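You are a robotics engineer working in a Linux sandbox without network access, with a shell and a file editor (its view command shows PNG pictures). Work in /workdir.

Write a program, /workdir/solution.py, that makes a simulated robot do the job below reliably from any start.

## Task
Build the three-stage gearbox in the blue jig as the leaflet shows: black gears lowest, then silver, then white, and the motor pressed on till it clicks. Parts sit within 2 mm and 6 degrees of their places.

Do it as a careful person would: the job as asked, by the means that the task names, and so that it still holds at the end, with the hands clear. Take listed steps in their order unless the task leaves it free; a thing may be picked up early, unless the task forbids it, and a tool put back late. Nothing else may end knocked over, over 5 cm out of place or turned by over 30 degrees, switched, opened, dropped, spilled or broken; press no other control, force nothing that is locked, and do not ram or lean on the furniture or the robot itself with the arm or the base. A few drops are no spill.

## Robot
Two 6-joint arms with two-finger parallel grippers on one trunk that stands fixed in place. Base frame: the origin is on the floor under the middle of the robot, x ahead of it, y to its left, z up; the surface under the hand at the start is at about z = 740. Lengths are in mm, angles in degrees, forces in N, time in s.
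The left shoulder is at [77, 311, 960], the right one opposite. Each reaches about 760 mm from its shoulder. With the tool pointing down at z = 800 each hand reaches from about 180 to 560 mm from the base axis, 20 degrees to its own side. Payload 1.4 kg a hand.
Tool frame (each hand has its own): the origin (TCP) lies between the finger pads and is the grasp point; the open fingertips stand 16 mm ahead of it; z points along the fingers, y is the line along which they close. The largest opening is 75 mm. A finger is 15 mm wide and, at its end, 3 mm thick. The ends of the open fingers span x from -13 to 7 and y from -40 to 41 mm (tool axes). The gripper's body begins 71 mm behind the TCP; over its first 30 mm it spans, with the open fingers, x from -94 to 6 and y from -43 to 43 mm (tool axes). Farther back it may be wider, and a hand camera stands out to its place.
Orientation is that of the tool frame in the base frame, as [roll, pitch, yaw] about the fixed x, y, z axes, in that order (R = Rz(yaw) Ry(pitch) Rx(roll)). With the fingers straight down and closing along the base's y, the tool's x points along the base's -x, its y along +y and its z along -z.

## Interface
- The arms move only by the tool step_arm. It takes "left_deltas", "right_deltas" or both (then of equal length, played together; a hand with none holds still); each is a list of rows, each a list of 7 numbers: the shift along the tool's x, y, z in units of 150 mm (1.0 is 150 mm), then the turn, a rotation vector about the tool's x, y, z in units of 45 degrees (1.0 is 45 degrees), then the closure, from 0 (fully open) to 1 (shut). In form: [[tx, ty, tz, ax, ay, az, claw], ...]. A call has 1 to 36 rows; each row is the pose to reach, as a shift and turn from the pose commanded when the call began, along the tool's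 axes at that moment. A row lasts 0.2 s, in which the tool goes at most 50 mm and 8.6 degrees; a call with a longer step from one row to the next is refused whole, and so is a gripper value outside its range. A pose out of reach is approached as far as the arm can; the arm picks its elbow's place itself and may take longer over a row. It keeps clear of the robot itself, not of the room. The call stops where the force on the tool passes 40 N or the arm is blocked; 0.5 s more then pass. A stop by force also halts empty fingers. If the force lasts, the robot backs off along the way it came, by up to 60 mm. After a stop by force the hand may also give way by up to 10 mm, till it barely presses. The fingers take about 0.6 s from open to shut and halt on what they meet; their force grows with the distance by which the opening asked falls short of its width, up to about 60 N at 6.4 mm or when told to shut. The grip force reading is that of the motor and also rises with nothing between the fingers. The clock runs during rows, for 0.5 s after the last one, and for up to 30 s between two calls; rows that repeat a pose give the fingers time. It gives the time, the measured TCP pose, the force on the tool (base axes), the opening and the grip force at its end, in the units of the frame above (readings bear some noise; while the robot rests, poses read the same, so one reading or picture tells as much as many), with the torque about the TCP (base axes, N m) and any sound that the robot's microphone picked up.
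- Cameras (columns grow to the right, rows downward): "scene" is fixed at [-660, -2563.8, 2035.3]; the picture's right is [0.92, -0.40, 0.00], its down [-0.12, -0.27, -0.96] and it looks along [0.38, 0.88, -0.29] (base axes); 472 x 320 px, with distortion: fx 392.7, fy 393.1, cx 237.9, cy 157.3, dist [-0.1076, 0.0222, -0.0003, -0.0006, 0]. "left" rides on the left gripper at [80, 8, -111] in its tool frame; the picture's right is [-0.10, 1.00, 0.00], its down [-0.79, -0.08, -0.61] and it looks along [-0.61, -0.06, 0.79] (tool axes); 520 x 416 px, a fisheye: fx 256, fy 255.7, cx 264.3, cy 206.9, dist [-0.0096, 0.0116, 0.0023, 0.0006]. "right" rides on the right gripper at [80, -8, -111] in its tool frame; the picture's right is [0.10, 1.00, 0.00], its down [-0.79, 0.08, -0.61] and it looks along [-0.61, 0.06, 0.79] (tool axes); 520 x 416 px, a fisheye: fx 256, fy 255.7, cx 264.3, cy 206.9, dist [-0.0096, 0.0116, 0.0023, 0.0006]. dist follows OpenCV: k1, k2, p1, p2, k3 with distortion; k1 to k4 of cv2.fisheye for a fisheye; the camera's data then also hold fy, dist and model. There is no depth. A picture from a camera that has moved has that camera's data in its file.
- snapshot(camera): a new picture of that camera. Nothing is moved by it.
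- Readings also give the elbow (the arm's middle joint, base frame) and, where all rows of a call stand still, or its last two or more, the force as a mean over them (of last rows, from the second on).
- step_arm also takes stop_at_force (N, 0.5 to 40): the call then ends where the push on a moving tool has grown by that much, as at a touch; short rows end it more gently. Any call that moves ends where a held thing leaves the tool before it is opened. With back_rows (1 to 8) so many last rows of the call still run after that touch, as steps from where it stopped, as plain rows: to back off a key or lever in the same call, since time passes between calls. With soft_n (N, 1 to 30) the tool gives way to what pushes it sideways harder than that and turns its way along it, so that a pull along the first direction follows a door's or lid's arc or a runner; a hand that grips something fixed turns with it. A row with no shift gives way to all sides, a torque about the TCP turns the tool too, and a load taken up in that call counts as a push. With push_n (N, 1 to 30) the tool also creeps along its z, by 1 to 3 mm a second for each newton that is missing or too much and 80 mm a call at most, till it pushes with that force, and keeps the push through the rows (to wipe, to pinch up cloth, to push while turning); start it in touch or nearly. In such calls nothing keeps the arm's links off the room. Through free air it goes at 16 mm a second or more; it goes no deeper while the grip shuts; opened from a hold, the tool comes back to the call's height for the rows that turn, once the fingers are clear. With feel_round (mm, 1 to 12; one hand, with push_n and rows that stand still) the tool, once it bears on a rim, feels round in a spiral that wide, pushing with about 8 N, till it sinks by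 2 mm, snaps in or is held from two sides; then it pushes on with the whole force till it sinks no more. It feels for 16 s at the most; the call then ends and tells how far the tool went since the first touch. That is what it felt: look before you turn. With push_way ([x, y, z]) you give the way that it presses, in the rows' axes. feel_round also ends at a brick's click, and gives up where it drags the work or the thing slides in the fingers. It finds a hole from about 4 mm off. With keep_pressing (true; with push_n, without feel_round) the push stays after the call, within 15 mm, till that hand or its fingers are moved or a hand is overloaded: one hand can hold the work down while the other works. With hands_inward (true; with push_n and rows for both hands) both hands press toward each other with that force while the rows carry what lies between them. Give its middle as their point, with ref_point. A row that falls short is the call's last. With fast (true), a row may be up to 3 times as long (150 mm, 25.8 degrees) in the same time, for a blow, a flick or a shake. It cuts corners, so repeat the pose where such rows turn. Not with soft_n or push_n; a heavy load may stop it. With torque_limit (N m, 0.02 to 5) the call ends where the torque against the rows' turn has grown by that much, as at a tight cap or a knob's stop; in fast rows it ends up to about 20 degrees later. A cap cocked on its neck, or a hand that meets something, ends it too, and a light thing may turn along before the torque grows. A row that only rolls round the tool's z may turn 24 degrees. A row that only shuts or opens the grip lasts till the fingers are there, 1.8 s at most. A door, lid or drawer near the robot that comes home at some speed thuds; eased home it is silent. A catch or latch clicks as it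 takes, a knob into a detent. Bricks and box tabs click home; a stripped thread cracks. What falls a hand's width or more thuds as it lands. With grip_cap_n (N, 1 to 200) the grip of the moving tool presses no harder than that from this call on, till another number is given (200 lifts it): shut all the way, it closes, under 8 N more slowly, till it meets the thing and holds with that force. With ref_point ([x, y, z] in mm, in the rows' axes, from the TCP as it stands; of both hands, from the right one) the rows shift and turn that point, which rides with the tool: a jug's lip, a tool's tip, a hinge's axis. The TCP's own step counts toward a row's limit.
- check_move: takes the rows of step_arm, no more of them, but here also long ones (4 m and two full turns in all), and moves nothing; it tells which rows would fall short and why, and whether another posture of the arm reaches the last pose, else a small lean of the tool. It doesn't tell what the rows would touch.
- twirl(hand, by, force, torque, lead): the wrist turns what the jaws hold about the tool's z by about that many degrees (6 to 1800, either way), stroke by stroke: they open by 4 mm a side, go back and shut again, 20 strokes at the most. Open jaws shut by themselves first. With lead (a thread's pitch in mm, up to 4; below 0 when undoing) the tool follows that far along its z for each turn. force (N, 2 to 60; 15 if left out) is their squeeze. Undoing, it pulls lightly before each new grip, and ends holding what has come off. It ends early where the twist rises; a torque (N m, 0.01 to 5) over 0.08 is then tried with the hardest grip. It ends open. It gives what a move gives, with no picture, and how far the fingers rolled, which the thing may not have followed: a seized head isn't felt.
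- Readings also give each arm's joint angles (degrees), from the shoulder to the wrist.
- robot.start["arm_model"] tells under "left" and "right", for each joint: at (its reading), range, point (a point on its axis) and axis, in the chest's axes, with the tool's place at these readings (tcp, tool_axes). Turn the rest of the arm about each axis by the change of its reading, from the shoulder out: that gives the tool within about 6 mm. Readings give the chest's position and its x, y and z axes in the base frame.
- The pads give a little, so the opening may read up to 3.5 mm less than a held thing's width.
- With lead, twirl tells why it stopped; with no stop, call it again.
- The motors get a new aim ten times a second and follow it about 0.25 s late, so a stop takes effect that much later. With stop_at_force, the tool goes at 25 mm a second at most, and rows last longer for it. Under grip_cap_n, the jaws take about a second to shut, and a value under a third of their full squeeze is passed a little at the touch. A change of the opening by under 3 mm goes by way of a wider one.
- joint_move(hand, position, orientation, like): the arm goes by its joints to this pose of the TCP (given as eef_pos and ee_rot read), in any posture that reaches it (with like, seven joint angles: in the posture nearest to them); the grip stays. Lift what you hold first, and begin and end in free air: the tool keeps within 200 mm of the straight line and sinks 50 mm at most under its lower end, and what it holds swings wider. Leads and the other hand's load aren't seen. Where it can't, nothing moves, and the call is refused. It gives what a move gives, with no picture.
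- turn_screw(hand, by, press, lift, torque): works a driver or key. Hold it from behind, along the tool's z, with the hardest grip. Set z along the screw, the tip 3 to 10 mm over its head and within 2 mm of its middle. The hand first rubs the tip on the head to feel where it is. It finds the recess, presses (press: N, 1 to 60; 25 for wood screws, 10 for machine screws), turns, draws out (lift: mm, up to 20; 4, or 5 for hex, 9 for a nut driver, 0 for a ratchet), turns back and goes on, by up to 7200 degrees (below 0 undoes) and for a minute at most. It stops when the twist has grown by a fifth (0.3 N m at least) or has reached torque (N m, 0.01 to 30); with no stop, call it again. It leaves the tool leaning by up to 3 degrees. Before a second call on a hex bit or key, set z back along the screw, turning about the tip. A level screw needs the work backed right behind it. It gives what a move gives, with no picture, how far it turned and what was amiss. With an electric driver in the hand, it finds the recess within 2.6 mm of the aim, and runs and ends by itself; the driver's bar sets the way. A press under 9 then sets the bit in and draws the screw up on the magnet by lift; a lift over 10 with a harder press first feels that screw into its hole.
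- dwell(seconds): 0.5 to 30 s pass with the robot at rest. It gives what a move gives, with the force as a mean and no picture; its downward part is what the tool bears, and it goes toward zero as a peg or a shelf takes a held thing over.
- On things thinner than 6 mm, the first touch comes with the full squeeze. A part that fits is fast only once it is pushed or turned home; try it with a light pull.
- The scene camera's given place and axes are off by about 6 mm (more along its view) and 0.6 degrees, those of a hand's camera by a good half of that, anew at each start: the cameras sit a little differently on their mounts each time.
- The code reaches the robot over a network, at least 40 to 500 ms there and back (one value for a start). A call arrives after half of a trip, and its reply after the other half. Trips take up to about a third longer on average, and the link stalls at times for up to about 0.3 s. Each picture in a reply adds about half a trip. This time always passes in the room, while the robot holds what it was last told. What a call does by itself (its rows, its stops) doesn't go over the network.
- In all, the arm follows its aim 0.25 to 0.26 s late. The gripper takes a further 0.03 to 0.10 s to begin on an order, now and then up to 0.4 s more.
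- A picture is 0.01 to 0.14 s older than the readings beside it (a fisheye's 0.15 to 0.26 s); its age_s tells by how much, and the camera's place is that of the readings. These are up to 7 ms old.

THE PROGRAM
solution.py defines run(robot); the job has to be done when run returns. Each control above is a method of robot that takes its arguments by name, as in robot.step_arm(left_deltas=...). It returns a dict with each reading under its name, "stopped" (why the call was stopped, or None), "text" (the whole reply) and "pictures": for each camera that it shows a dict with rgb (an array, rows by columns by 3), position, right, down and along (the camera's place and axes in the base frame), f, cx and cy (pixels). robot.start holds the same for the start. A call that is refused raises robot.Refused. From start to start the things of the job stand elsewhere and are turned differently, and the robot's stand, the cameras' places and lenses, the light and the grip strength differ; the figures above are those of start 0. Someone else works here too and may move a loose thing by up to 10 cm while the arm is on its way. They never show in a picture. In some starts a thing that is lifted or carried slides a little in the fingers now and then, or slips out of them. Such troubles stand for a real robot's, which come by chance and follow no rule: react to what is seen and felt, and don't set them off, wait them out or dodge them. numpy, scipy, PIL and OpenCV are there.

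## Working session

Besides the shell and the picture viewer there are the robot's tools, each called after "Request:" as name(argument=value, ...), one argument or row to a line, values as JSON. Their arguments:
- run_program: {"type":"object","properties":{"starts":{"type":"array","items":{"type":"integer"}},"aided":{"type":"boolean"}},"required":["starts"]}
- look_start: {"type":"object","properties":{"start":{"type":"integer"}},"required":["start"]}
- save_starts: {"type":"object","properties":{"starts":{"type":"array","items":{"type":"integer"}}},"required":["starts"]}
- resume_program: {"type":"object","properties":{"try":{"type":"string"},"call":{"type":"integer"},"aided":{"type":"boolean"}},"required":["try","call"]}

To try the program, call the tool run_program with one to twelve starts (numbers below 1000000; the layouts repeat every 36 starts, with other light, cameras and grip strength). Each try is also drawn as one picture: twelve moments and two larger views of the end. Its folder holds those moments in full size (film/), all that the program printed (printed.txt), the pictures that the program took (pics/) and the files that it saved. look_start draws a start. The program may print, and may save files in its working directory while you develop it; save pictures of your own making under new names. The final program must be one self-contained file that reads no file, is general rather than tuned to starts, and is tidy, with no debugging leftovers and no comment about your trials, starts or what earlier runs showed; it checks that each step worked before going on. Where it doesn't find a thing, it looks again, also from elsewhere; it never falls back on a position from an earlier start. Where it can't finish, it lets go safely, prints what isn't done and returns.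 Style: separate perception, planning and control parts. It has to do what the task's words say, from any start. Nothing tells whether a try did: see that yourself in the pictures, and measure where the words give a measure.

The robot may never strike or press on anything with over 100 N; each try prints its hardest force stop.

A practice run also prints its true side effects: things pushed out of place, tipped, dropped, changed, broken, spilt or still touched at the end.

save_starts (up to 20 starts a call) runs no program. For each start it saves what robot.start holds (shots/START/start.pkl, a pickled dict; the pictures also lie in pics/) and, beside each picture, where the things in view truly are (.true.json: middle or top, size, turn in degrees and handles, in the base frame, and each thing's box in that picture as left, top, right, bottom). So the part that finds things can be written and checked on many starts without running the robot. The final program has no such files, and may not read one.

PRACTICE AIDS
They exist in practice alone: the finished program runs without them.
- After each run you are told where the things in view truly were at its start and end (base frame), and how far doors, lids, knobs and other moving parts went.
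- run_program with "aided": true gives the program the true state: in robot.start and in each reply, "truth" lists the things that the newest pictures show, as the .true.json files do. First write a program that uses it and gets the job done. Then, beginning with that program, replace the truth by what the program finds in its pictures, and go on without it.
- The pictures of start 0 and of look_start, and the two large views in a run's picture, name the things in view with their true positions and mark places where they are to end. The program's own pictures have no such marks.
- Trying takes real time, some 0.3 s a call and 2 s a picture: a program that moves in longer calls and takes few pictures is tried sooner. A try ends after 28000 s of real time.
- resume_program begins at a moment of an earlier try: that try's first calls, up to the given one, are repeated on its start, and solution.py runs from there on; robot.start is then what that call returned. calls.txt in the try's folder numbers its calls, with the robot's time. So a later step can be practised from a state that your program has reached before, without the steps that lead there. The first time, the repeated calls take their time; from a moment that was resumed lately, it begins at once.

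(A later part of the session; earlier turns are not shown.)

Request:
run_program(
  starts=[113,125,108,111,114,116,118,120,122,123,127,128],
  aided=true,
)

```text
start 113: the program ran to its end; ended at 2102 s after 1199 calls; force stops 0; side effects: none; picture: runs/033_start113/film.png
truly, at the start (base frame, mm): gear cover middle [615.0, 67.0, 765.0], turned -109.0 degrees; ball bearing middle [593.0, -476.0, 744.0], turned 33.0 degrees; output spindle middle [356.0, 219.0, 770.0], turned -62.0 degrees; black planet gear middle [462.0, -360.0, 745.0], turned 109.0 degrees; black planet gear middle [451.0, -180.0, 745.0], turned -169.0 degrees; black planet gear middle [420.0, -224.0, 745.0], turned -96.0 degrees; black ring gear middle [359.0, -243.0, 752.0], turned -81.0 degrees; planet carrier middle [609.0, -88.0, 752.0], turned -165.0 degrees; silver planet gear middle [348.0, -89.0, 745.0], turned -125.0 degrees; silver planet gear middle [428.0, -12.0, 745.0], turned -157.0 degrees; silver ring gear middle [478.0, -589.0, 750.0], turned -153.0 degrees; planet carrier middle [413.0, 344.0, 752.0], turned 38.0 degrees; white planet gear middle [560.0, -261.0, 749.0], turned -122.0 degrees; white planet gear middle [768.0, -391.0, 745.0], turned 16.0 degrees; white planet gear middle [485.0, -14.0, 745.0], turned 51.0 degrees; white ring gear middle [488.0, -432.0, 750.0], turned 4.0 degrees
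truly, at the end (base frame, mm): gear cover middle [524.0, -100.0, 781.0], turned -90.0 degrees; black ring gear middle [524.0, -100.0, 808.0], turned -90.0 degrees; silver planet gear middle [541.0, -101.0, 824.0], turned -149.0 degrees; silver planet gear middle [516.0, -113.0, 824.0], turned -112.0 degrees; silver planet gear middle [518.0, -85.0, 824.0], turned -176.0 degrees; silver ring gear middle [524.0, -100.0, 824.0], turned -90.0 degrees; planet carrier middle [525.0, -100.0, 817.0], turned -94.0 degrees; white planet gear middle [560.0, -261.0, 749.0], turned -122.0 degrees; white planet gear middle [768.0, -391.0, 745.0], turned 16.0 degrees; white planet gear middle [485.0, -14.0, 745.0], turned 51.0 degrees; white ring gear middle [488.0, -432.0, 750.0], turned 4.0 degrees; geared motor middle [676.0, 180.0, 777.0], turned 64.0 degrees; gear tray middle [602.0, -277.0, 746.0], turned -85.0 degrees
The silver planet 3 is tried again: it is not under the hand.
The carrier for the white stage is tried again: it is not under the hand.
The carrier for the white stage is tried again: no grasp reaches the carrier.
The carrier for the white stage is tried again: it is not to be found.
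The carrier for the white stage is tried again: it is not to be found.
The carrier for the white stage is tried again: it is not to be found.
The carrier for the white stage is tried again: no grasp reaches the carrier.
The carrier for the white stage is tried again: it is not to be found.
The carrier for the white stage is tried again: it is not to be found.
[commands[-1] - lead], direction)
    ~~~~~~~~~^^^^^^^^^^^^^^^^^^^^^^^^^^^^^^^^^^^^^^^^^^^^^^^^^^^^^^^^^^^^^^^^^^^^
  File "solution.py", line 2471, in <lambda>
    f = getattr(cls, name); setattr(cls, name, lambda *a, **k: g(f, *a, **k))
                                                               ~^^^^^^^^^^^^
  File "solution.py", line 2528, in _
    try: f(a, *r, **k)
         ~^^^^^^^^^^^^
  File "solution.py", line 1769, in send
    reply = self.call('step_arm', **{self.name + '_deltas': deltas})
  File "solution.py", line 2471, in <lambda>
    f = getattr(cls, name); setattr(cls, name, lambda *a, **k: g(f, *a, **k))
                                                               ~^^^^^^^^^^^^
  File "solution.py", line 2484, in _
    if r.get('clock', 0) > CAP: raise TimeoutError('clock cap')
                                ^^^^^^^^^^^^^^^^^^^^^^^^^^^^^^^
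TimeoutError: clock cap

calls 1199 pics 311 real 2536 cpu 119

start 125: the program ran to its end; ended at 1901 s after 989 calls; force stops 0; side effects: none; picture: runs/033_start125/film.png
truly, at the start (base frame, mm): gear cover middle [605.0, 273.0, 762.0], turned 108.0 degrees; ball bearing middle [292.0, -322.0, 744.0], turned -118.0 degrees; output spindle middle [669.0, 320.0, 770.0], turned -165.0 degrees; black planet gear middle [556.0, -372.0, 745.0], turned -155.0 degrees; black planet gear middle [291.0, -45.0, 745.0], turned -139.0 degrees; black planet gear middle [690.0, -266.0, 745.0], turned -83.0 degrees; black ring gear middle [338.0, 37.0, 752.0], turned 149.0 degrees; planet carrier middle [465.0, 427.0, 758.0], turned -34.0 degrees; silver planet gear middle [347.0, 137.0, 745.0], turned 126.0 degrees; silver planet gear middle [488.0, -80.0, 749.0], turned 84.0 degrees; silver planet gear middle [475.0, -380.0, 745.0], turned -32.0 degrees; silver ring gear middle [369.0, -163.0, 750.0], turned -68.0 degrees; planet carrier middle [363.0, 433.0, 752.0], turned 7.0 degrees; white planet gear middle [418.0, 23.0, 745.0], turned 142.0 degrees; white planet gear middle [600.0, -29.0, 745.0], turned 100.0 degrees; white planet gear middle [552.0, -135.0, 749.0], turned -136.0 degrees
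truly, at the end (base frame, mm): gear cover middle [475.0, 50.0, 781.0], turned 90.0 degrees; black ring gear middle [474.0, 50.0, 808.0], turned 90.0 degrees; silver ring gear middle [474.0, 50.0, 824.0], turned -90.0 degrees; planet carrier middle [474.0, 50.0, 832.0], turned -86.0 degrees; white planet gear middle [468.0, 35.0, 839.0], turned 120.0 degrees; white ring gear middle [473.0, 50.0, 839.0], turned -90.0 degrees; geared motor middle [473.0, 50.0, 874.0], turned 90.0 degrees
The cover is tried again: the fingers did not close on it.
The cover is tried again: it is not under the hand.
The cover is tried again: it is not to be found.
The black planet 3 is tried again: the fingers did not close on it.
The white planet 2 has not gone home.
The white planet 2 has not gone home.
The white planet 2 is tried again: the fingers did not close on it.
The white planet 2 has not gone home.
The gearbox is built.
calls 989 pics 188 real 2542 cpu 123

start 108: the program ran to its end; ended at 1325 s after 708 calls; force stops 0; side effects: none; picture: runs/033_start108/film.png
truly, at the start (base frame, mm): gear cover middle [681.0, 350.0, 759.0], turned 10.0 degrees; ball bearing middle [493.0, -419.0, 744.0], turned 112.0 degrees; output spindle middle [394.0, 206.0, 776.0], turned 76.0 degrees; black planet gear middle [488.0, 138.0, 751.0], turned 33.0 degrees; black planet gear middle [643.0, -184.0, 745.0], turned -140.0 degrees; black planet gear middle [518.0, -230.0, 749.0], turned -10.0 degrees; black ring gear middle [332.0, -68.0, 752.0], turned 169.0 degrees; planet carrier middle [469.0, 322.0, 758.0], turned 57.0 degrees; silver planet gear middle [627.0, -2.0, 745.0], turned 75.0 degrees; silver planet gear middle [314.0, -152.0, 745.0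], turned -64.0 degrees; silver planet gear middle [394.0, -184.0, 745.0], turned 106.0 degrees; silver ring gear middle [349.0, -376.0, 750.0], turned -75.0 degrees; planet carrier middle [569.0, 277.0, 758.0], turned -47.0 degrees; white planet gear middle [460.0, 93.0, 745.0], turned -136.0 degrees; white planet gear middle [519.0, -353.0, 745.0], turned -23.0 degrees; white planet gear middle [342.0, -220.0, 745.0], turned 42.0 degrees
truly, at the end (base frame, mm): gear cover middle [475.0, 0.0, 781.0], turned -90.0 degrees; black ring gear middle [475.0, -1.0, 808.0], turned 90.0 degrees; silver ring gear middle [474.0, 0.0, 824.0], turned -90.0 degrees; planet carrier middle [475.0, 0.0, 832.0], turned -90.0 degrees; white planet gear middle [467.0, -14.0, 839.0], turned 128.0 degrees; white planet gear middle [466.0, 14.0, 839.0], turned 30.0 degrees; white ring gear middle [474.0, 0.0, 839.0], turned -90.0 degrees; geared motor middle [474.0, 0.0, 874.0], turned -90.0 degrees
The bearing is tried again: stopped in row 10 (right hand): the held thing left the tool; the commanded pose is now the measured one.
The gearbox is built.
calls 708 pics 120 real 1854 cpu 66

start 111: the program ran to its end; ended at 1161 s after 728 calls; force stops 0; side effects: none; picture: runs/033_start111/film.png
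truly, at the start (base frame, mm): gear cover middle [511.0, 215.0, 765.0], turned -72.0 degrees; ball bearing middle [538.0, -448.0, 744.0], turned -117.0 degrees; output spindle middle [539.0, 109.0, 770.0], turned 105.0 degrees; black planet gear middle [477.0, -90.0, 745.0], turned 11.0 degrees; black planet gear middle [518.0, -185.0, 749.0], turned -43.0 degrees; black planet gear middle [618.0, -9.0, 745.0], turned -67.0 degrees; black ring gear middle [400.0, 19.0, 752.0], turned -135.0 degrees; planet carrier middle [554.0, 351.0, 758.0], turned -137.0 degrees; silver planet gear middle [673.0, -421.0, 745.0], turned -73.0 degrees; silver planet gear middle [464.0, -253.0, 745.0], turned -166.0 degrees; silver planet gear middle [630.0, -91.0, 745.0], turned 142.0 degrees; silver ring gear middle [418.0, -477.0, 750.0], turned -107.0 degrees; planet carrier middle [373.0, 333.0, 752.0], turned 40.0 degrees; white planet gear middle [406.0, -195.0, 745.0], turned -12.0 degrees; white planet gear middle [667.0, -371.0, 745.0], turned -162.0 degrees; white planet gear middle [552.0, -401.0, 745.0], turned 47.0 degrees
truly, at the end (base frame, mm): gear cover middle [525.0, -1.0, 781.0], turned -90.0 degrees; black ring gear middle [525.0, -1.0, 808.0], turned -90.0 degrees; silver ring gear middle [524.0, 0.0, 824.0], turned -90.0 degrees; planet carrier middle [526.0, 0.0, 832.0], turned 29.0 degrees; white planet gear middle [518.0, 14.0, 839.0], turned -109.0 degrees; white planet gear middle [517.0, -14.0, 839.0], turned 91.0 degrees; white ring gear middle [524.0, 0.0, 839.0], turned -90.0 degrees; geared motor middle [524.0, 0.0, 874.0], turned 89.0 degrees
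The black ring is tried again: it is not under the hand.
The gearbox is built.
calls 728 pics 117 real 1613 cpu 59

start 114: the program ran to its end; ended at 1125 s after 647 calls; force stops 0; side effects: none; picture: runs/033_start114/film.png
truly, at the start (base frame, mm): gear cover middle [534.0, 94.0, 759.0], turned -112.0 degrees; ball bearing middle [289.0, -87.0, 744.0], turned 69.0 degrees; output spindle middle [294.0, 134.0, 770.0], turned 0.0 degrees; black planet gear middle [432.0, -205.0, 745.0], turned 80.0 degrees; black planet gear middle [321.0, -452.0, 745.0], turned 62.0 degrees; black planet gear middle [516.0, -376.0, 745.0], turned -93.0 degrees; black ring gear middle [332.0, 19.0, 752.0], turned 58.0 degrees; planet carrier middle [317.0, 240.0, 752.0], turned 48.0 degrees; silver planet gear middle [389.0, -303.0, 745.0], turned -158.0 degrees; silver planet gear middle [611.0, -65.0, 745.0], turned 19.0 degrees; silver planet gear middle [689.0, -303.0, 745.0], turned -60.0 degrees; silver ring gear middle [364.0, -379.0, 750.0], turned -92.0 degrees; planet carrier middle [636.0, 311.0, 752.0], turned -2.0 degrees; white planet gear middle [401.0, -506.0, 745.0], turned -82.0 degrees; white planet gear middle [615.0, 137.0, 745.0], turned -172.0 degrees; white planet gear middle [387.0, -66.0, 745.0], turned 136.0 degrees
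truly, at the end (base frame, mm): gear cover middle [475.0, 0.0, 781.0], turned -90.0 degrees; black ring gear middle [474.0, 0.0, 808.0], turned 90.0 degrees; silver ring gear middle [474.0, -1.0, 824.0], turned -90.0 degrees; planet carrier middle [474.0, -1.0, 832.0], turned -93.0 degrees; white planet gear middle [467.0, 14.0, 839.0], turned 174.0 degrees; white ring gear middle [473.0, -1.0, 839.0], turned -90.0 degrees; geared motor middle [473.0, -1.0, 874.0], turned 89.0 degrees
The gearbox is built.
calls 647 pics 115 real 1496 cpu 61

start 116: the program ran to its end; ended at 1108 s after 638 calls; force stops 0; side effects: none; picture: runs/033_start116/film.png
truly, at the start (base frame, mm): gear cover middle [309.0, 144.0, 759.0], turned 87.0 degrees; ball bearing middle [360.0, -498.0, 744.0], turned 48.0 degrees; output spindle middle [319.0, 242.0, 770.0], turned 175.0 degrees; black planet gear middle [384.0, -159.0, 745.0], turned -131.0 degrees; black planet gear middle [371.0, -71.0, 745.0], turned -135.0 degrees; black planet gear middle [529.0, -236.0, 749.0], turned -40.0 degrees; black ring gear middle [691.0, -467.0, 752.0], turned 60.0 degrees; planet carrier middle [458.0, 105.0, 758.0], turned 55.0 degrees; silver planet gear middle [502.0, -590.0, 745.0], turned 31.0 degrees; silver planet gear middle [563.0, -64.0, 745.0], turned -85.0 degrees; silver planet gear middle [330.0, -91.0, 745.0], turned 51.0 degrees; silver ring gear middle [348.0, -247.0, 750.0], turned -156.0 degrees; planet carrier middle [355.0, 18.0, 752.0], turned 167.0 degrees; white planet gear middle [566.0, -168.0, 745.0], turned -130.0 degrees; white planet gear middle [615.0, -52.0, 745.0], turned -150.0 degrees; white planet gear middle [424.0,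 -184.0, 745.0], turned -88.0 degrees
truly, at the end (base frame, mm): gear cover middle [475.0, -100.0, 781.0], turned 91.0 degrees; black ring gear middle [475.0, -100.0, 808.0], turned 90.0 degrees; silver ring gear middle [474.0, -100.0, 824.0], turned -90.0 degrees; planet carrier middle [474.0, -99.0, 832.0], turned 150.0 degrees; white planet gear middle [466.0, -85.0, 839.0], turned -103.0 degrees; white planet gear middle [490.0, -99.0, 839.0], turned -20.0 degrees; white ring gear middle [474.0, -99.0, 839.0], turned 91.0 degrees; geared motor middle [474.0, -99.0, 874.0], turned -89.0 degrees
The silver ring is tried again: stopped in row 11 (right hand): the held thing left the tool; the commanded pose is now the measured one.
The gearbox is built.
calls 638 pics 120 real 1525 cpu 65

start 118: the program ran to its end; ended at 1351 s after 771 calls; force stops 0; side effects: none; picture: runs/033_start118/film.png
truly, at the start (base frame, mm): gear cover middle [285.0, 369.0, 759.0], turned 41.0 degrees; ball bearing middle [298.0, -358.0, 744.0], turned -80.0 degrees; output spindle middle [400.0, 263.0, 776.0], turned 25.0 degrees; black planet gear middle [264.0, 0.0, 745.0], turned -24.0 degrees; black planet gear middle [285.0, -146.0, 745.0], turned -149.0 degrees; black planet gear middle [538.0, -24.0, 745.0], turned -175.0 degrees; black ring gear middle [275.0, -210.0, 752.0], turned 13.0 degrees; planet carrier middle [315.0, 240.0, 753.0], turned -155.0 degrees; silver planet gear middle [493.0, -300.0, 749.0], turned 14.0 degrees; silver planet gear middle [381.0, -148.0, 745.0], turned -152.0 degrees; silver planet gear middle [358.0, 164.0, 751.0], turned 7.0 degrees; silver ring gear middle [410.0, -415.0, 750.0], turned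 117.0 degrees; planet carrier middle [288.0, 112.0, 752.0], turned 126.0 degrees; white planet gear middle [378.0, -314.0, 745.0], turned -155.0 degrees; white planet gear middle [520.0, 19.0, 745.0], turned 134.0 degrees; white planet gear middle [443.0, -100.0, 745.0], turned -41.0 degrees
truly, at the end (base frame, mm): gear cover middle [425.0, 0.0, 781.0], turned -90.0 degrees; black ring gear middle [425.0, 0.0, 808.0], turned -90.0 degrees; silver ring gear middle [424.0, 1.0, 824.0], turned -90.0 degrees; planet carrier middle [424.0, 0.0, 832.0], turned 149.0 degrees; white planet gear middle [416.0, 14.0, 839.0], turned 120.0 degrees; white ring gear middle [424.0, 1.0, 839.0], turned 90.0 degrees; geared motor middle [424.0, 1.0, 874.0], turned -89.0 degrees
The silver planet 3 is tried again: it is not under the hand.
The gearbox is built.
calls 771 pics 129 real 2001 cpu 81

start 120: the program ran to its end; ended at 1476 s after 699 calls; force stops 0; side effects: none; picture: runs/033_start120/film.png
truly, at the start (base frame, mm): gear cover middle [233.0, 160.0, 759.0], turned 32.0 degrees; ball bearing middle [301.0, -392.0, 744.0], turned -92.0 degrees; output spindle middle [208.0, -84.0, 770.0], turned -52.0 degrees; black planet gear middle [436.0, -56.0, 745.0], turned -9.0 degrees; black planet gear middle [477.0, -194.0, 745.0], turned 94.0 degrees; black planet gear middle [332.0, -238.0, 745.0], turned -35.0 degrees; black ring gear middle [258.0, -212.0, 752.0], turned 9.0 degrees; planet carrier middle [351.0, 248.0, 752.0], turned -169.0 degrees; silver planet gear middle [445.0, -233.0, 745.0], turned -105.0 degrees; silver planet gear middle [297.0, -68.0, 745.0], turned -88.0 degrees; silver ring gear middle [287.0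, -596.0, 750.0], turned -125.0 degrees; planet carrier middle [347.0, 158.0, 758.0], turned -122.0 degrees; white planet gear middle [549.0, -312.0, 745.0], turned -75.0 degrees; white planet gear middle [550.0, -461.0, 745.0], turned 17.0 degrees; white planet gear middle [457.0, -157.0, 745.0], turned 127.0 degrees; white ring gear middle [225.0, -347.0, 750.0], turned 98.0 degrees
truly, at the end (base frame, mm): gear cover middle [375.0, -150.0, 781.0], turned 90.0 degrees; black ring gear middle [374.0, -150.0, 808.0], turned 90.0 degrees; silver ring gear middle [374.0, -150.0, 824.0], turned -90.0 degrees; planet carrier middle [373.0, -150.0, 832.0], turned -90.0 degrees; white planet gear middle [365.0, -136.0, 839.0], turned 37.0 degrees; white ring gear middle [373.0, -150.0, 839.0], turned 90.0 degrees; geared motor middle [373.0, -150.0, 874.0], turned 91.0 degrees; gear tray middle [435.0, -365.0, 746.0], turned -90.0 degrees
The carrier for the white stage is tried again: the fingers do not get down beside it.
The gearbox is built.
calls 699 pics 127 real 1915 cpu 69

start 122: the program ran to its end; ended at 1324 s after 784 calls; force stops 0; side effects: none; picture: runs/033_start122/film.png
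truly, at the start (base frame, mm): gear cover middle [391.0, -92.0, 759.0], turned 180.0 degrees; ball bearing middle [455.0, -546.0, 744.0], turned -111.0 degrees; output spindle middle [310.0, 154.0, 770.0], turned -158.0 degrees; black planet gear middle [592.0, -184.0, 745.0], turned -171.0 degrees; black planet gear middle [648.0, -420.0, 745.0], turned 30.0 degrees; black planet gear middle [529.0, -591.0, 745.0], turned -5.0 degrees; black ring gear middle [337.0, 5.0, 752.0], turned 80.0 degrees; planet carrier middle [292.0, -149.0, 752.0], turned -147.0 degrees; silver planet gear middle [624.0, -198.0, 745.0], turned -98.0 degrees; silver planet gear middle [557.0, -70.0, 745.0], turned 16.0 degrees; silver planet gear middle [681.0, -596.0, 745.0], turned 117.0 degrees; silver ring gear middle [312.0, -521.0, 750.0], turned -88.0 degrees; planet carrier middle [476.0, -38.0, 752.0], turned -70.0 degrees; white planet gear middle [435.0, -246.0, 745.0], turned -21.0 degrees; white planet gear middle [541.0, -235.0, 745.0], turned 7.0 degrees; white planet gear middle [389.0, -326.0, 749.0], turned 1.0 degrees
truly, at the end (base frame, mm): gear cover middle [475.0, -150.0, 781.0], turned 90.0 degrees; black ring gear middle [474.0, -150.0, 808.0], turned 90.0 degrees; planet carrier middle [474.0, -151.0, 832.0], turned 150.0 degrees; silver ring gear middle [474.0, -150.0, 824.0], turned -90.0 degrees; white planet gear middle [466.0, -136.0, 839.0], turned 20.0 degrees; white planet gear middle [490.0, -150.0, 839.0], turned 11.0 degrees; white planet gear middle [466.0, -164.0, 839.0], turned -92.0 degrees; white ring gear middle [474.0, -149.0, 839.0], turned 90.0 degrees; geared motor middle [474.0, -149.0, 874.0], turned -89.0 degrees; gear tray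 middle [463.0, -387.0, 746.0], turned -86.0 degrees
The white planet 1 is tried again: the fingers do not get down to the floor.
The white planet 1 is tried again: the fingers do not get down to the floor.
The white planet 3 is tried again: the fingers do not get down to the floor.
The white planet 3 is tried again: the fingers do not get down to the floor.
The white planet 3 is tried again: the fingers do not get down to the floor.
The white planet 3 is tried again: the fingers do not get down to the floor.
The gearbox is built.
calls 784 pics 146 real 1824 cpu 79

start 123: the program ran to its end; ended at 2045 s after 892 calls; force stops 0; side effects: none; picture: runs/033_start123/film.png
truly, at the start (base frame, mm): gear cover middle [549.0, 167.0, 765.0], turned 34.0 degrees; ball bearing middle [546.0, -362.0, 744.0], turned 120.0 degrees; output spindle middle [303.0, -60.0, 770.0], turned 175.0 degrees; black planet gear middle [597.0, -61.0, 745.0], turned 85.0 degrees; black planet gear middle [459.0, -166.0, 749.0], turned -167.0 degrees; black planet gear middle [544.0, -299.0, 749.0], turned 156.0 degrees; black ring gear middle [589.0, 37.0, 752.0], turned 36.0 degrees; planet carrier middle [333.0, 155.0, 752.0], turned -161.0 degrees; silver planet gear middle [354.0, -228.0, 745.0], turned 85.0 degrees; silver planet gear middle [504.0, -399.0, 745.0], turned -12.0 degrees; silver planet gear middle [380.0, -275.0, 745.0], turned -60.0 degrees; silver ring gear middle [362.0, -396.0, 750.0], turned 103.0 degrees; planet carrier middle [550.0, 399.0, 752.0], turned 28.0 degrees; white planet gear middle [317.0, -228.0, 745.0], turned 48.0 degrees; white planet gear middle [318.0, 57.0, 745.0], turned -3.0 degrees; white planet gear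 middle [375.0, 71.0, 745.0], turned -120.0 degrees
truly, at the end (base frame, mm): gear cover middle [476.0, 0.0, 781.0], turned -90.0 degrees; output spindle middle [476.0, 0.0, 783.0], turned 138.0 degrees; black planet gear middle [492.0, -3.0, 809.0], turned 84.0 degrees; black planet gear middle [202.0, -23.0, 749.0], turned -136.0 degrees; black planet gear middle [338.0, -102.0, 749.0], turned 178.0 degrees; black ring gear middle [589.0, 37.0, 752.0], turned 36.0 degrees; planet carrier middle [333.0, 155.0, 752.0], turned -161.0 degrees; silver planet gear middle [354.0, -228.0, 745.0], turned 85.0 degrees; silver planet gear middle [504.0, -399.0, 745.0], turned -12.0 degrees; silver planet gear middle [380.0, -275.0, 745.0], turned -60.0 degrees; silver ring gear middle [362.0, -396.0, 750.0], turned 103.0 degrees; planet carrier middle [550.0, 399.0, 752.0], turned 28.0 degrees; white planet gear middle [317.0, -228.0, 745.0], turned 48.0 degrees; white planet gear middle [321.0, 60.0, 747.0], turned -54.0 degrees; white planet gear middle [375.0, 71.0, 745.0], turned -120.0 degrees; white ring gear middle [392.0, -23.0, 759.0], turned 109.0 degrees
The black planet 2 is tried again: it does not go in.
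The black planet 2 is tried again: the fingers do not get down to the floor.
The black planet 2 is tried again: it is not under the hand.
The black planet 2 is tried again: it is not under the hand.
The black planet 2 is tried again: it is not under the hand.
The black planet 2 is tried again: the fingers do not get down beside it.
The black planet 2 is tried again: the fingers do not get down beside it.
The black planet 2 is tried again: it is not under the hand.
The black planet 2 is tried again: the fingers do not get down beside it.
The black planet 2 is tried again: the fingers do not get down to the floor.
Not finished: the black planet 2 could not be fitted. Still to fit: black planet 2, black planet 3, black ring, carrier for the silver stage, silver planet 1, silver planet 2, silver planet 3, silver ring, carrier for the white stage, white planet 1, white planet 2, white planet 3, white ring, motor
calls 892 pics 159 real 2425 cpu 91

start 127: the program ran to its end; ended at 2101 s after 1069 calls; force stops 0; side effects: none; picture: runs/033_start127/film.png
truly, at the start (base frame, mm): gear cover middle [490.0, -66.0, 759.0], turned -124.0 degrees; ball bearing middle [610.0, -444.0, 744.0], turned -12.0 degrees; output spindle middle [323.0, 118.0, 776.0], turned -149.0 degrees; black planet gear middle [195.0, -73.0, 745.0], turned -54.0 degrees; black planet gear middle [395.0, -358.0, 749.0], turned 163.0 degrees; black planet gear middle [265.0, -488.0, 745.0], turned -135.0 degrees; black ring gear middle [402.0, -483.0, 752.0], turned -179.0 degrees; planet carrier middle [398.0, 3.0, 752.0], turned 30.0 degrees; silver planet gear middle [524.0, -177.0, 745.0], turned -7.0 degrees; silver planet gear middle [682.0, -332.0, 745.0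], turned 154.0 degrees; silver planet gear middle [307.0, -229.0, 745.0], turned -33.0 degrees; silver ring gear middle [369.0, -609.0, 750.0], turned 32.0 degrees; planet carrier middle [267.0, 208.0, 752.0], turned 161.0 degrees; white planet gear middle [266.0, -99.0, 745.0], turned -164.0 degrees; white planet gear middle [226.0, -161.0, 745.0], turned -16.0 degrees; white planet gear middle [471.0, -246.0, 749.0], turned 165.0 degrees
truly, at the end (base frame, mm): gear cover middle [375.0, -100.0, 781.0], turned -90.0 degrees; output spindle middle [375.0, -100.0, 783.0], turned 151.0 degrees; black planet gear middle [195.0, -73.0, 745.0], turned -54.0 degrees; black planet gear middle [391.0, -100.0, 809.0], turned -159.0 degrees; black planet gear middle [367.0, -86.0, 809.0], turned -55.0 degrees; black ring gear middle [402.0, -483.0, 752.0], turned -179.0 degrees; planet carrier middle [398.0, 3.0, 752.0], turned 30.0 degrees; silver planet gear middle [524.0, -177.0, 745.0], turned -7.0 degrees; silver planet gear middle [307.0, -229.0, 745.0], turned -33.0 degrees; silver ring gear middle [369.0, -609.0, 750.0], turned 32.0 degrees; white planet gear middle [266.0, -99.0, 745.0], turned -164.0 degrees; white planet gear middle [226.0, -161.0, 745.0], turned -16.0 degrees; white planet gear middle [471.0, -246.0, 749.0], turned 165.0 degrees; white ring gear middle [271.0, -336.0, 750.0], turned -74.0 degrees; geared motor middle [371.0, 213.0, 783.0], turned 144.0 degrees; leaflet middle [660.0, -82.0, 873.0], turned -87.0 degrees
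The black planet 1 is tried again: a move fell short.
The black planet 3 is tried again: a move fell short.
The black planet 3 is tried again: a move fell short.
The black planet 3 is tried again: it could not be taken.
The black planet 3 is tried again: it is not to be found.
The black planet 3 is tried again: it could not be taken.
The black planet 3 is tried again: it is not to be found.
[commands[-1] - lead], direction)
    ~~~~~~~~~^^^^^^^^^^^^^^^^^^^^^^^^^^^^^^^^^^^^^^^^^^^^^^^^^^^^^^^^^^^^^^^^^^^^
  File "solution.py", line 2471, in <lambda>
    f = getattr(cls, name); setattr(cls, name, lambda *a, **k: g(f, *a, **k))
                                                               ~^^^^^^^^^^^^
  File "solution.py", line 2528, in _
    try: f(a, *r, **k)
         ~^^^^^^^^^^^^
  File "solution.py", line 1769, in send
    reply = self.call('step_arm', **{self.name + '_deltas': deltas})
  File "solution.py", line 2471, in <lambda>
    f = getattr(cls, name); setattr(cls, name, lambda *a, **k: g(f, *a, **k))
                                                               ~^^^^^^^^^^^^
  File "solution.py", line 2484, in _
    if r.get('clock', 0) > CAP: raise TimeoutError('clock cap')
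                                ^^^^^^^^^^^^^^^^^^^^^^^^^^^^^^^
TimeoutError: clock cap

calls 1069 pics 295 real 2407 cpu 159

start 128: the program ran to its end; ended at 2106 s after 971 calls; force stops 0; side effects: none; picture: runs/033_start128/film.png
truly, at the start (base frame, mm): gear cover middle [530.0, 69.0, 759.0], turned -1.0 degrees; ball bearing middle [545.0, -448.0, 744.0], turned 129.0 degrees; output spindle middle [551.0, 171.0, 770.0], turned -16.0 degrees; black planet gear middle [633.0, -143.0, 745.0], turned 148.0 degrees; black planet gear middle [376.0, -259.0, 745.0], turned 1.0 degrees; black ring gear middle [337.0, -82.0, 752.0], turned -83.0 degrees; planet carrier middle [360.0, 15.0, 752.0], turned -91.0 degrees; silver planet gear middle [447.0, -39.0, 745.0], turned 11.0 degrees; silver planet gear middle [431.0, -326.0, 745.0], turned -14.0 degrees; silver planet gear middle [575.0, -218.0, 745.0], turned -35.0 degrees; silver ring gear middle [236.0, -86.0, 750.0], turned -67.0 degrees; planet carrier middle [301.0, 458.0, 752.0], turned -165.0 degrees; white planet gear middle [253.0, -241.0, 745.0], turned 99.0 degrees; white planet gear middle [309.0, -7.0, 745.0], turned -164.0 degrees; white planet gear middle [418.0, -403.0, 745.0], turned 162.0 degrees; white ring gear middle [318.0, -200.0, 750.0], turned -88.0 degrees
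truly, at the end (base frame, mm): gear cover middle [425.0, 50.0, 781.0], turned -90.0 degrees; black ring gear middle [425.0, 50.0, 808.0], turned -90.0 degrees; planet carrier middle [360.0, 15.0, 752.0], turned -91.0 degrees; silver planet gear middle [417.0, 37.0, 824.0], turned 30.0 degrees; silver planet gear middle [417.0, 64.0, 824.0], turned 28.0 degrees; silver planet gear middle [441.0, 50.0, 824.0], turned 8.0 degrees; silver ring gear middle [425.0, 49.0, 824.0], turned -90.0 degrees; planet carrier middle [425.0, 50.0, 817.0], turned 150.0 degrees; white planet gear middle [253.0, -241.0, 745.0], turned 99.0 degrees; white planet gear middle [309.0, -7.0, 745.0], turned -164.0 degrees; white planet gear middle [418.0, -403.0, 745.0], turned 162.0 degrees; white ring gear middle [318.0, -200.0, 750.0], turned -88.0 degrees; geared motor middle [276.0, 51.0, 764.0], turned 176.0 degrees; gear tray middle [485.0, -165.0, 746.0], turned -90.0 degrees; leaflet middle [729.0, 116.0, 873.0], turned -93.0 degrees
The carrier for the white stage is tried again: it is not to be found.
The carrier for the white stage is tried again: it is not to be found.
The carrier for the white stage is tried again: it is not to be found.
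[commands[-1] - lead], direction)
    ~~~~~~~~~^^^^^^^^^^^^^^^^^^^^^^^^^^^^^^^^^^^^^^^^^^^^^^^^^^^^^^^^^^^^^^^^^^^^
  File "solution.py", line 2471, in <lambda>
    f = getattr(cls, name); setattr(cls, name, lambda *a, **k: g(f, *a, **k))
                                                               ~^^^^^^^^^^^^
  File "solution.py", line 2528, in _
    try: f(a, *r, **k)
         ~^^^^^^^^^^^^
  File "solution.py", line 1769, in send
    reply = self.call('step_arm', **{self.name + '_deltas': deltas})
  File "solution.py", line 2471, in <lambda>
    f = getattr(cls, name); setattr(cls, name, lambda *a, **k: g(f, *a, **k))
                                                               ~^^^^^^^^^^^^
  File "solution.py", line 2484, in _
    if r.get('clock', 0) > CAP: raise TimeoutError('clock cap')
                                ^^^^^^^^^^^^^^^^^^^^^^^^^^^^^^^
TimeoutError: clock cap

calls 971 pics 224 real 2319 cpu 94
```

```bash
cd /workdir; wc -l src/*.py; ls dev runs | head -100
```

```text
   100 src/00_head.py
   144 src/10_solids.py
   157 src/11_things.py
    77 src/12_chain.py
    62 src/20_picture.py
   135 src/21_belief.py
   136 src/22_edges.py
   142 src/23_colours.py
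   190 src/24_bench.py
   221 src/25_search.py
    65 src/30_space.py
   208 src/31_planner.py
   262 src/40_arm.py
   561 src/50_job.py
  2460 total
dev:
a2.py
a3.py
arm.py
b1.py
b2.pkl
b2.py
base.py
benches.pkl
build.py
c1.py
c10.py
c11.py
c12.py
c2.py
c3.py
c4.py
c5.py
c6.py
c7.py
c8.py
c9.py
cal0.pkl
cal1.pkl
cal36.pkl
cal37.pkl
calibs.pkl
cam.py
close.pkl
colours.pkl
d1.py
d2.py
d3.py
d4.py
d5.py
drop.py
e1.py
e11.py
e12.py
e2.py
e3.py
e4.py
e4b.py
e5.py
e6.py
e7.py
e8.py
e9.py
ed.py
edge.py
f1.py
f2.py
f3.py
f4.py
fin.py
fingers.pkl
fingers2.pkl
g1.py
g2.py
g3.py
g4.py
g5.py
g6.py
gfit.py
h1.py
h2.py
held.pkl
i1.py
i10.py
i11.py
i2.py
i3.py
i4.py
i5.py
i6.py
i7.py
i8.py
i9.py
k1.py
k1_026_start0.pkl
k1_026_start17.pkl
k2.py
k3.py
k4.py
k5.py
k6.py
k7.py
k8.py
k9.py
kin.py
l1.py
layouts.pkl
lib.py
lint.py
m1.py
m2.py
m3.py
m4.py
mounts.pkl
n1.py
```

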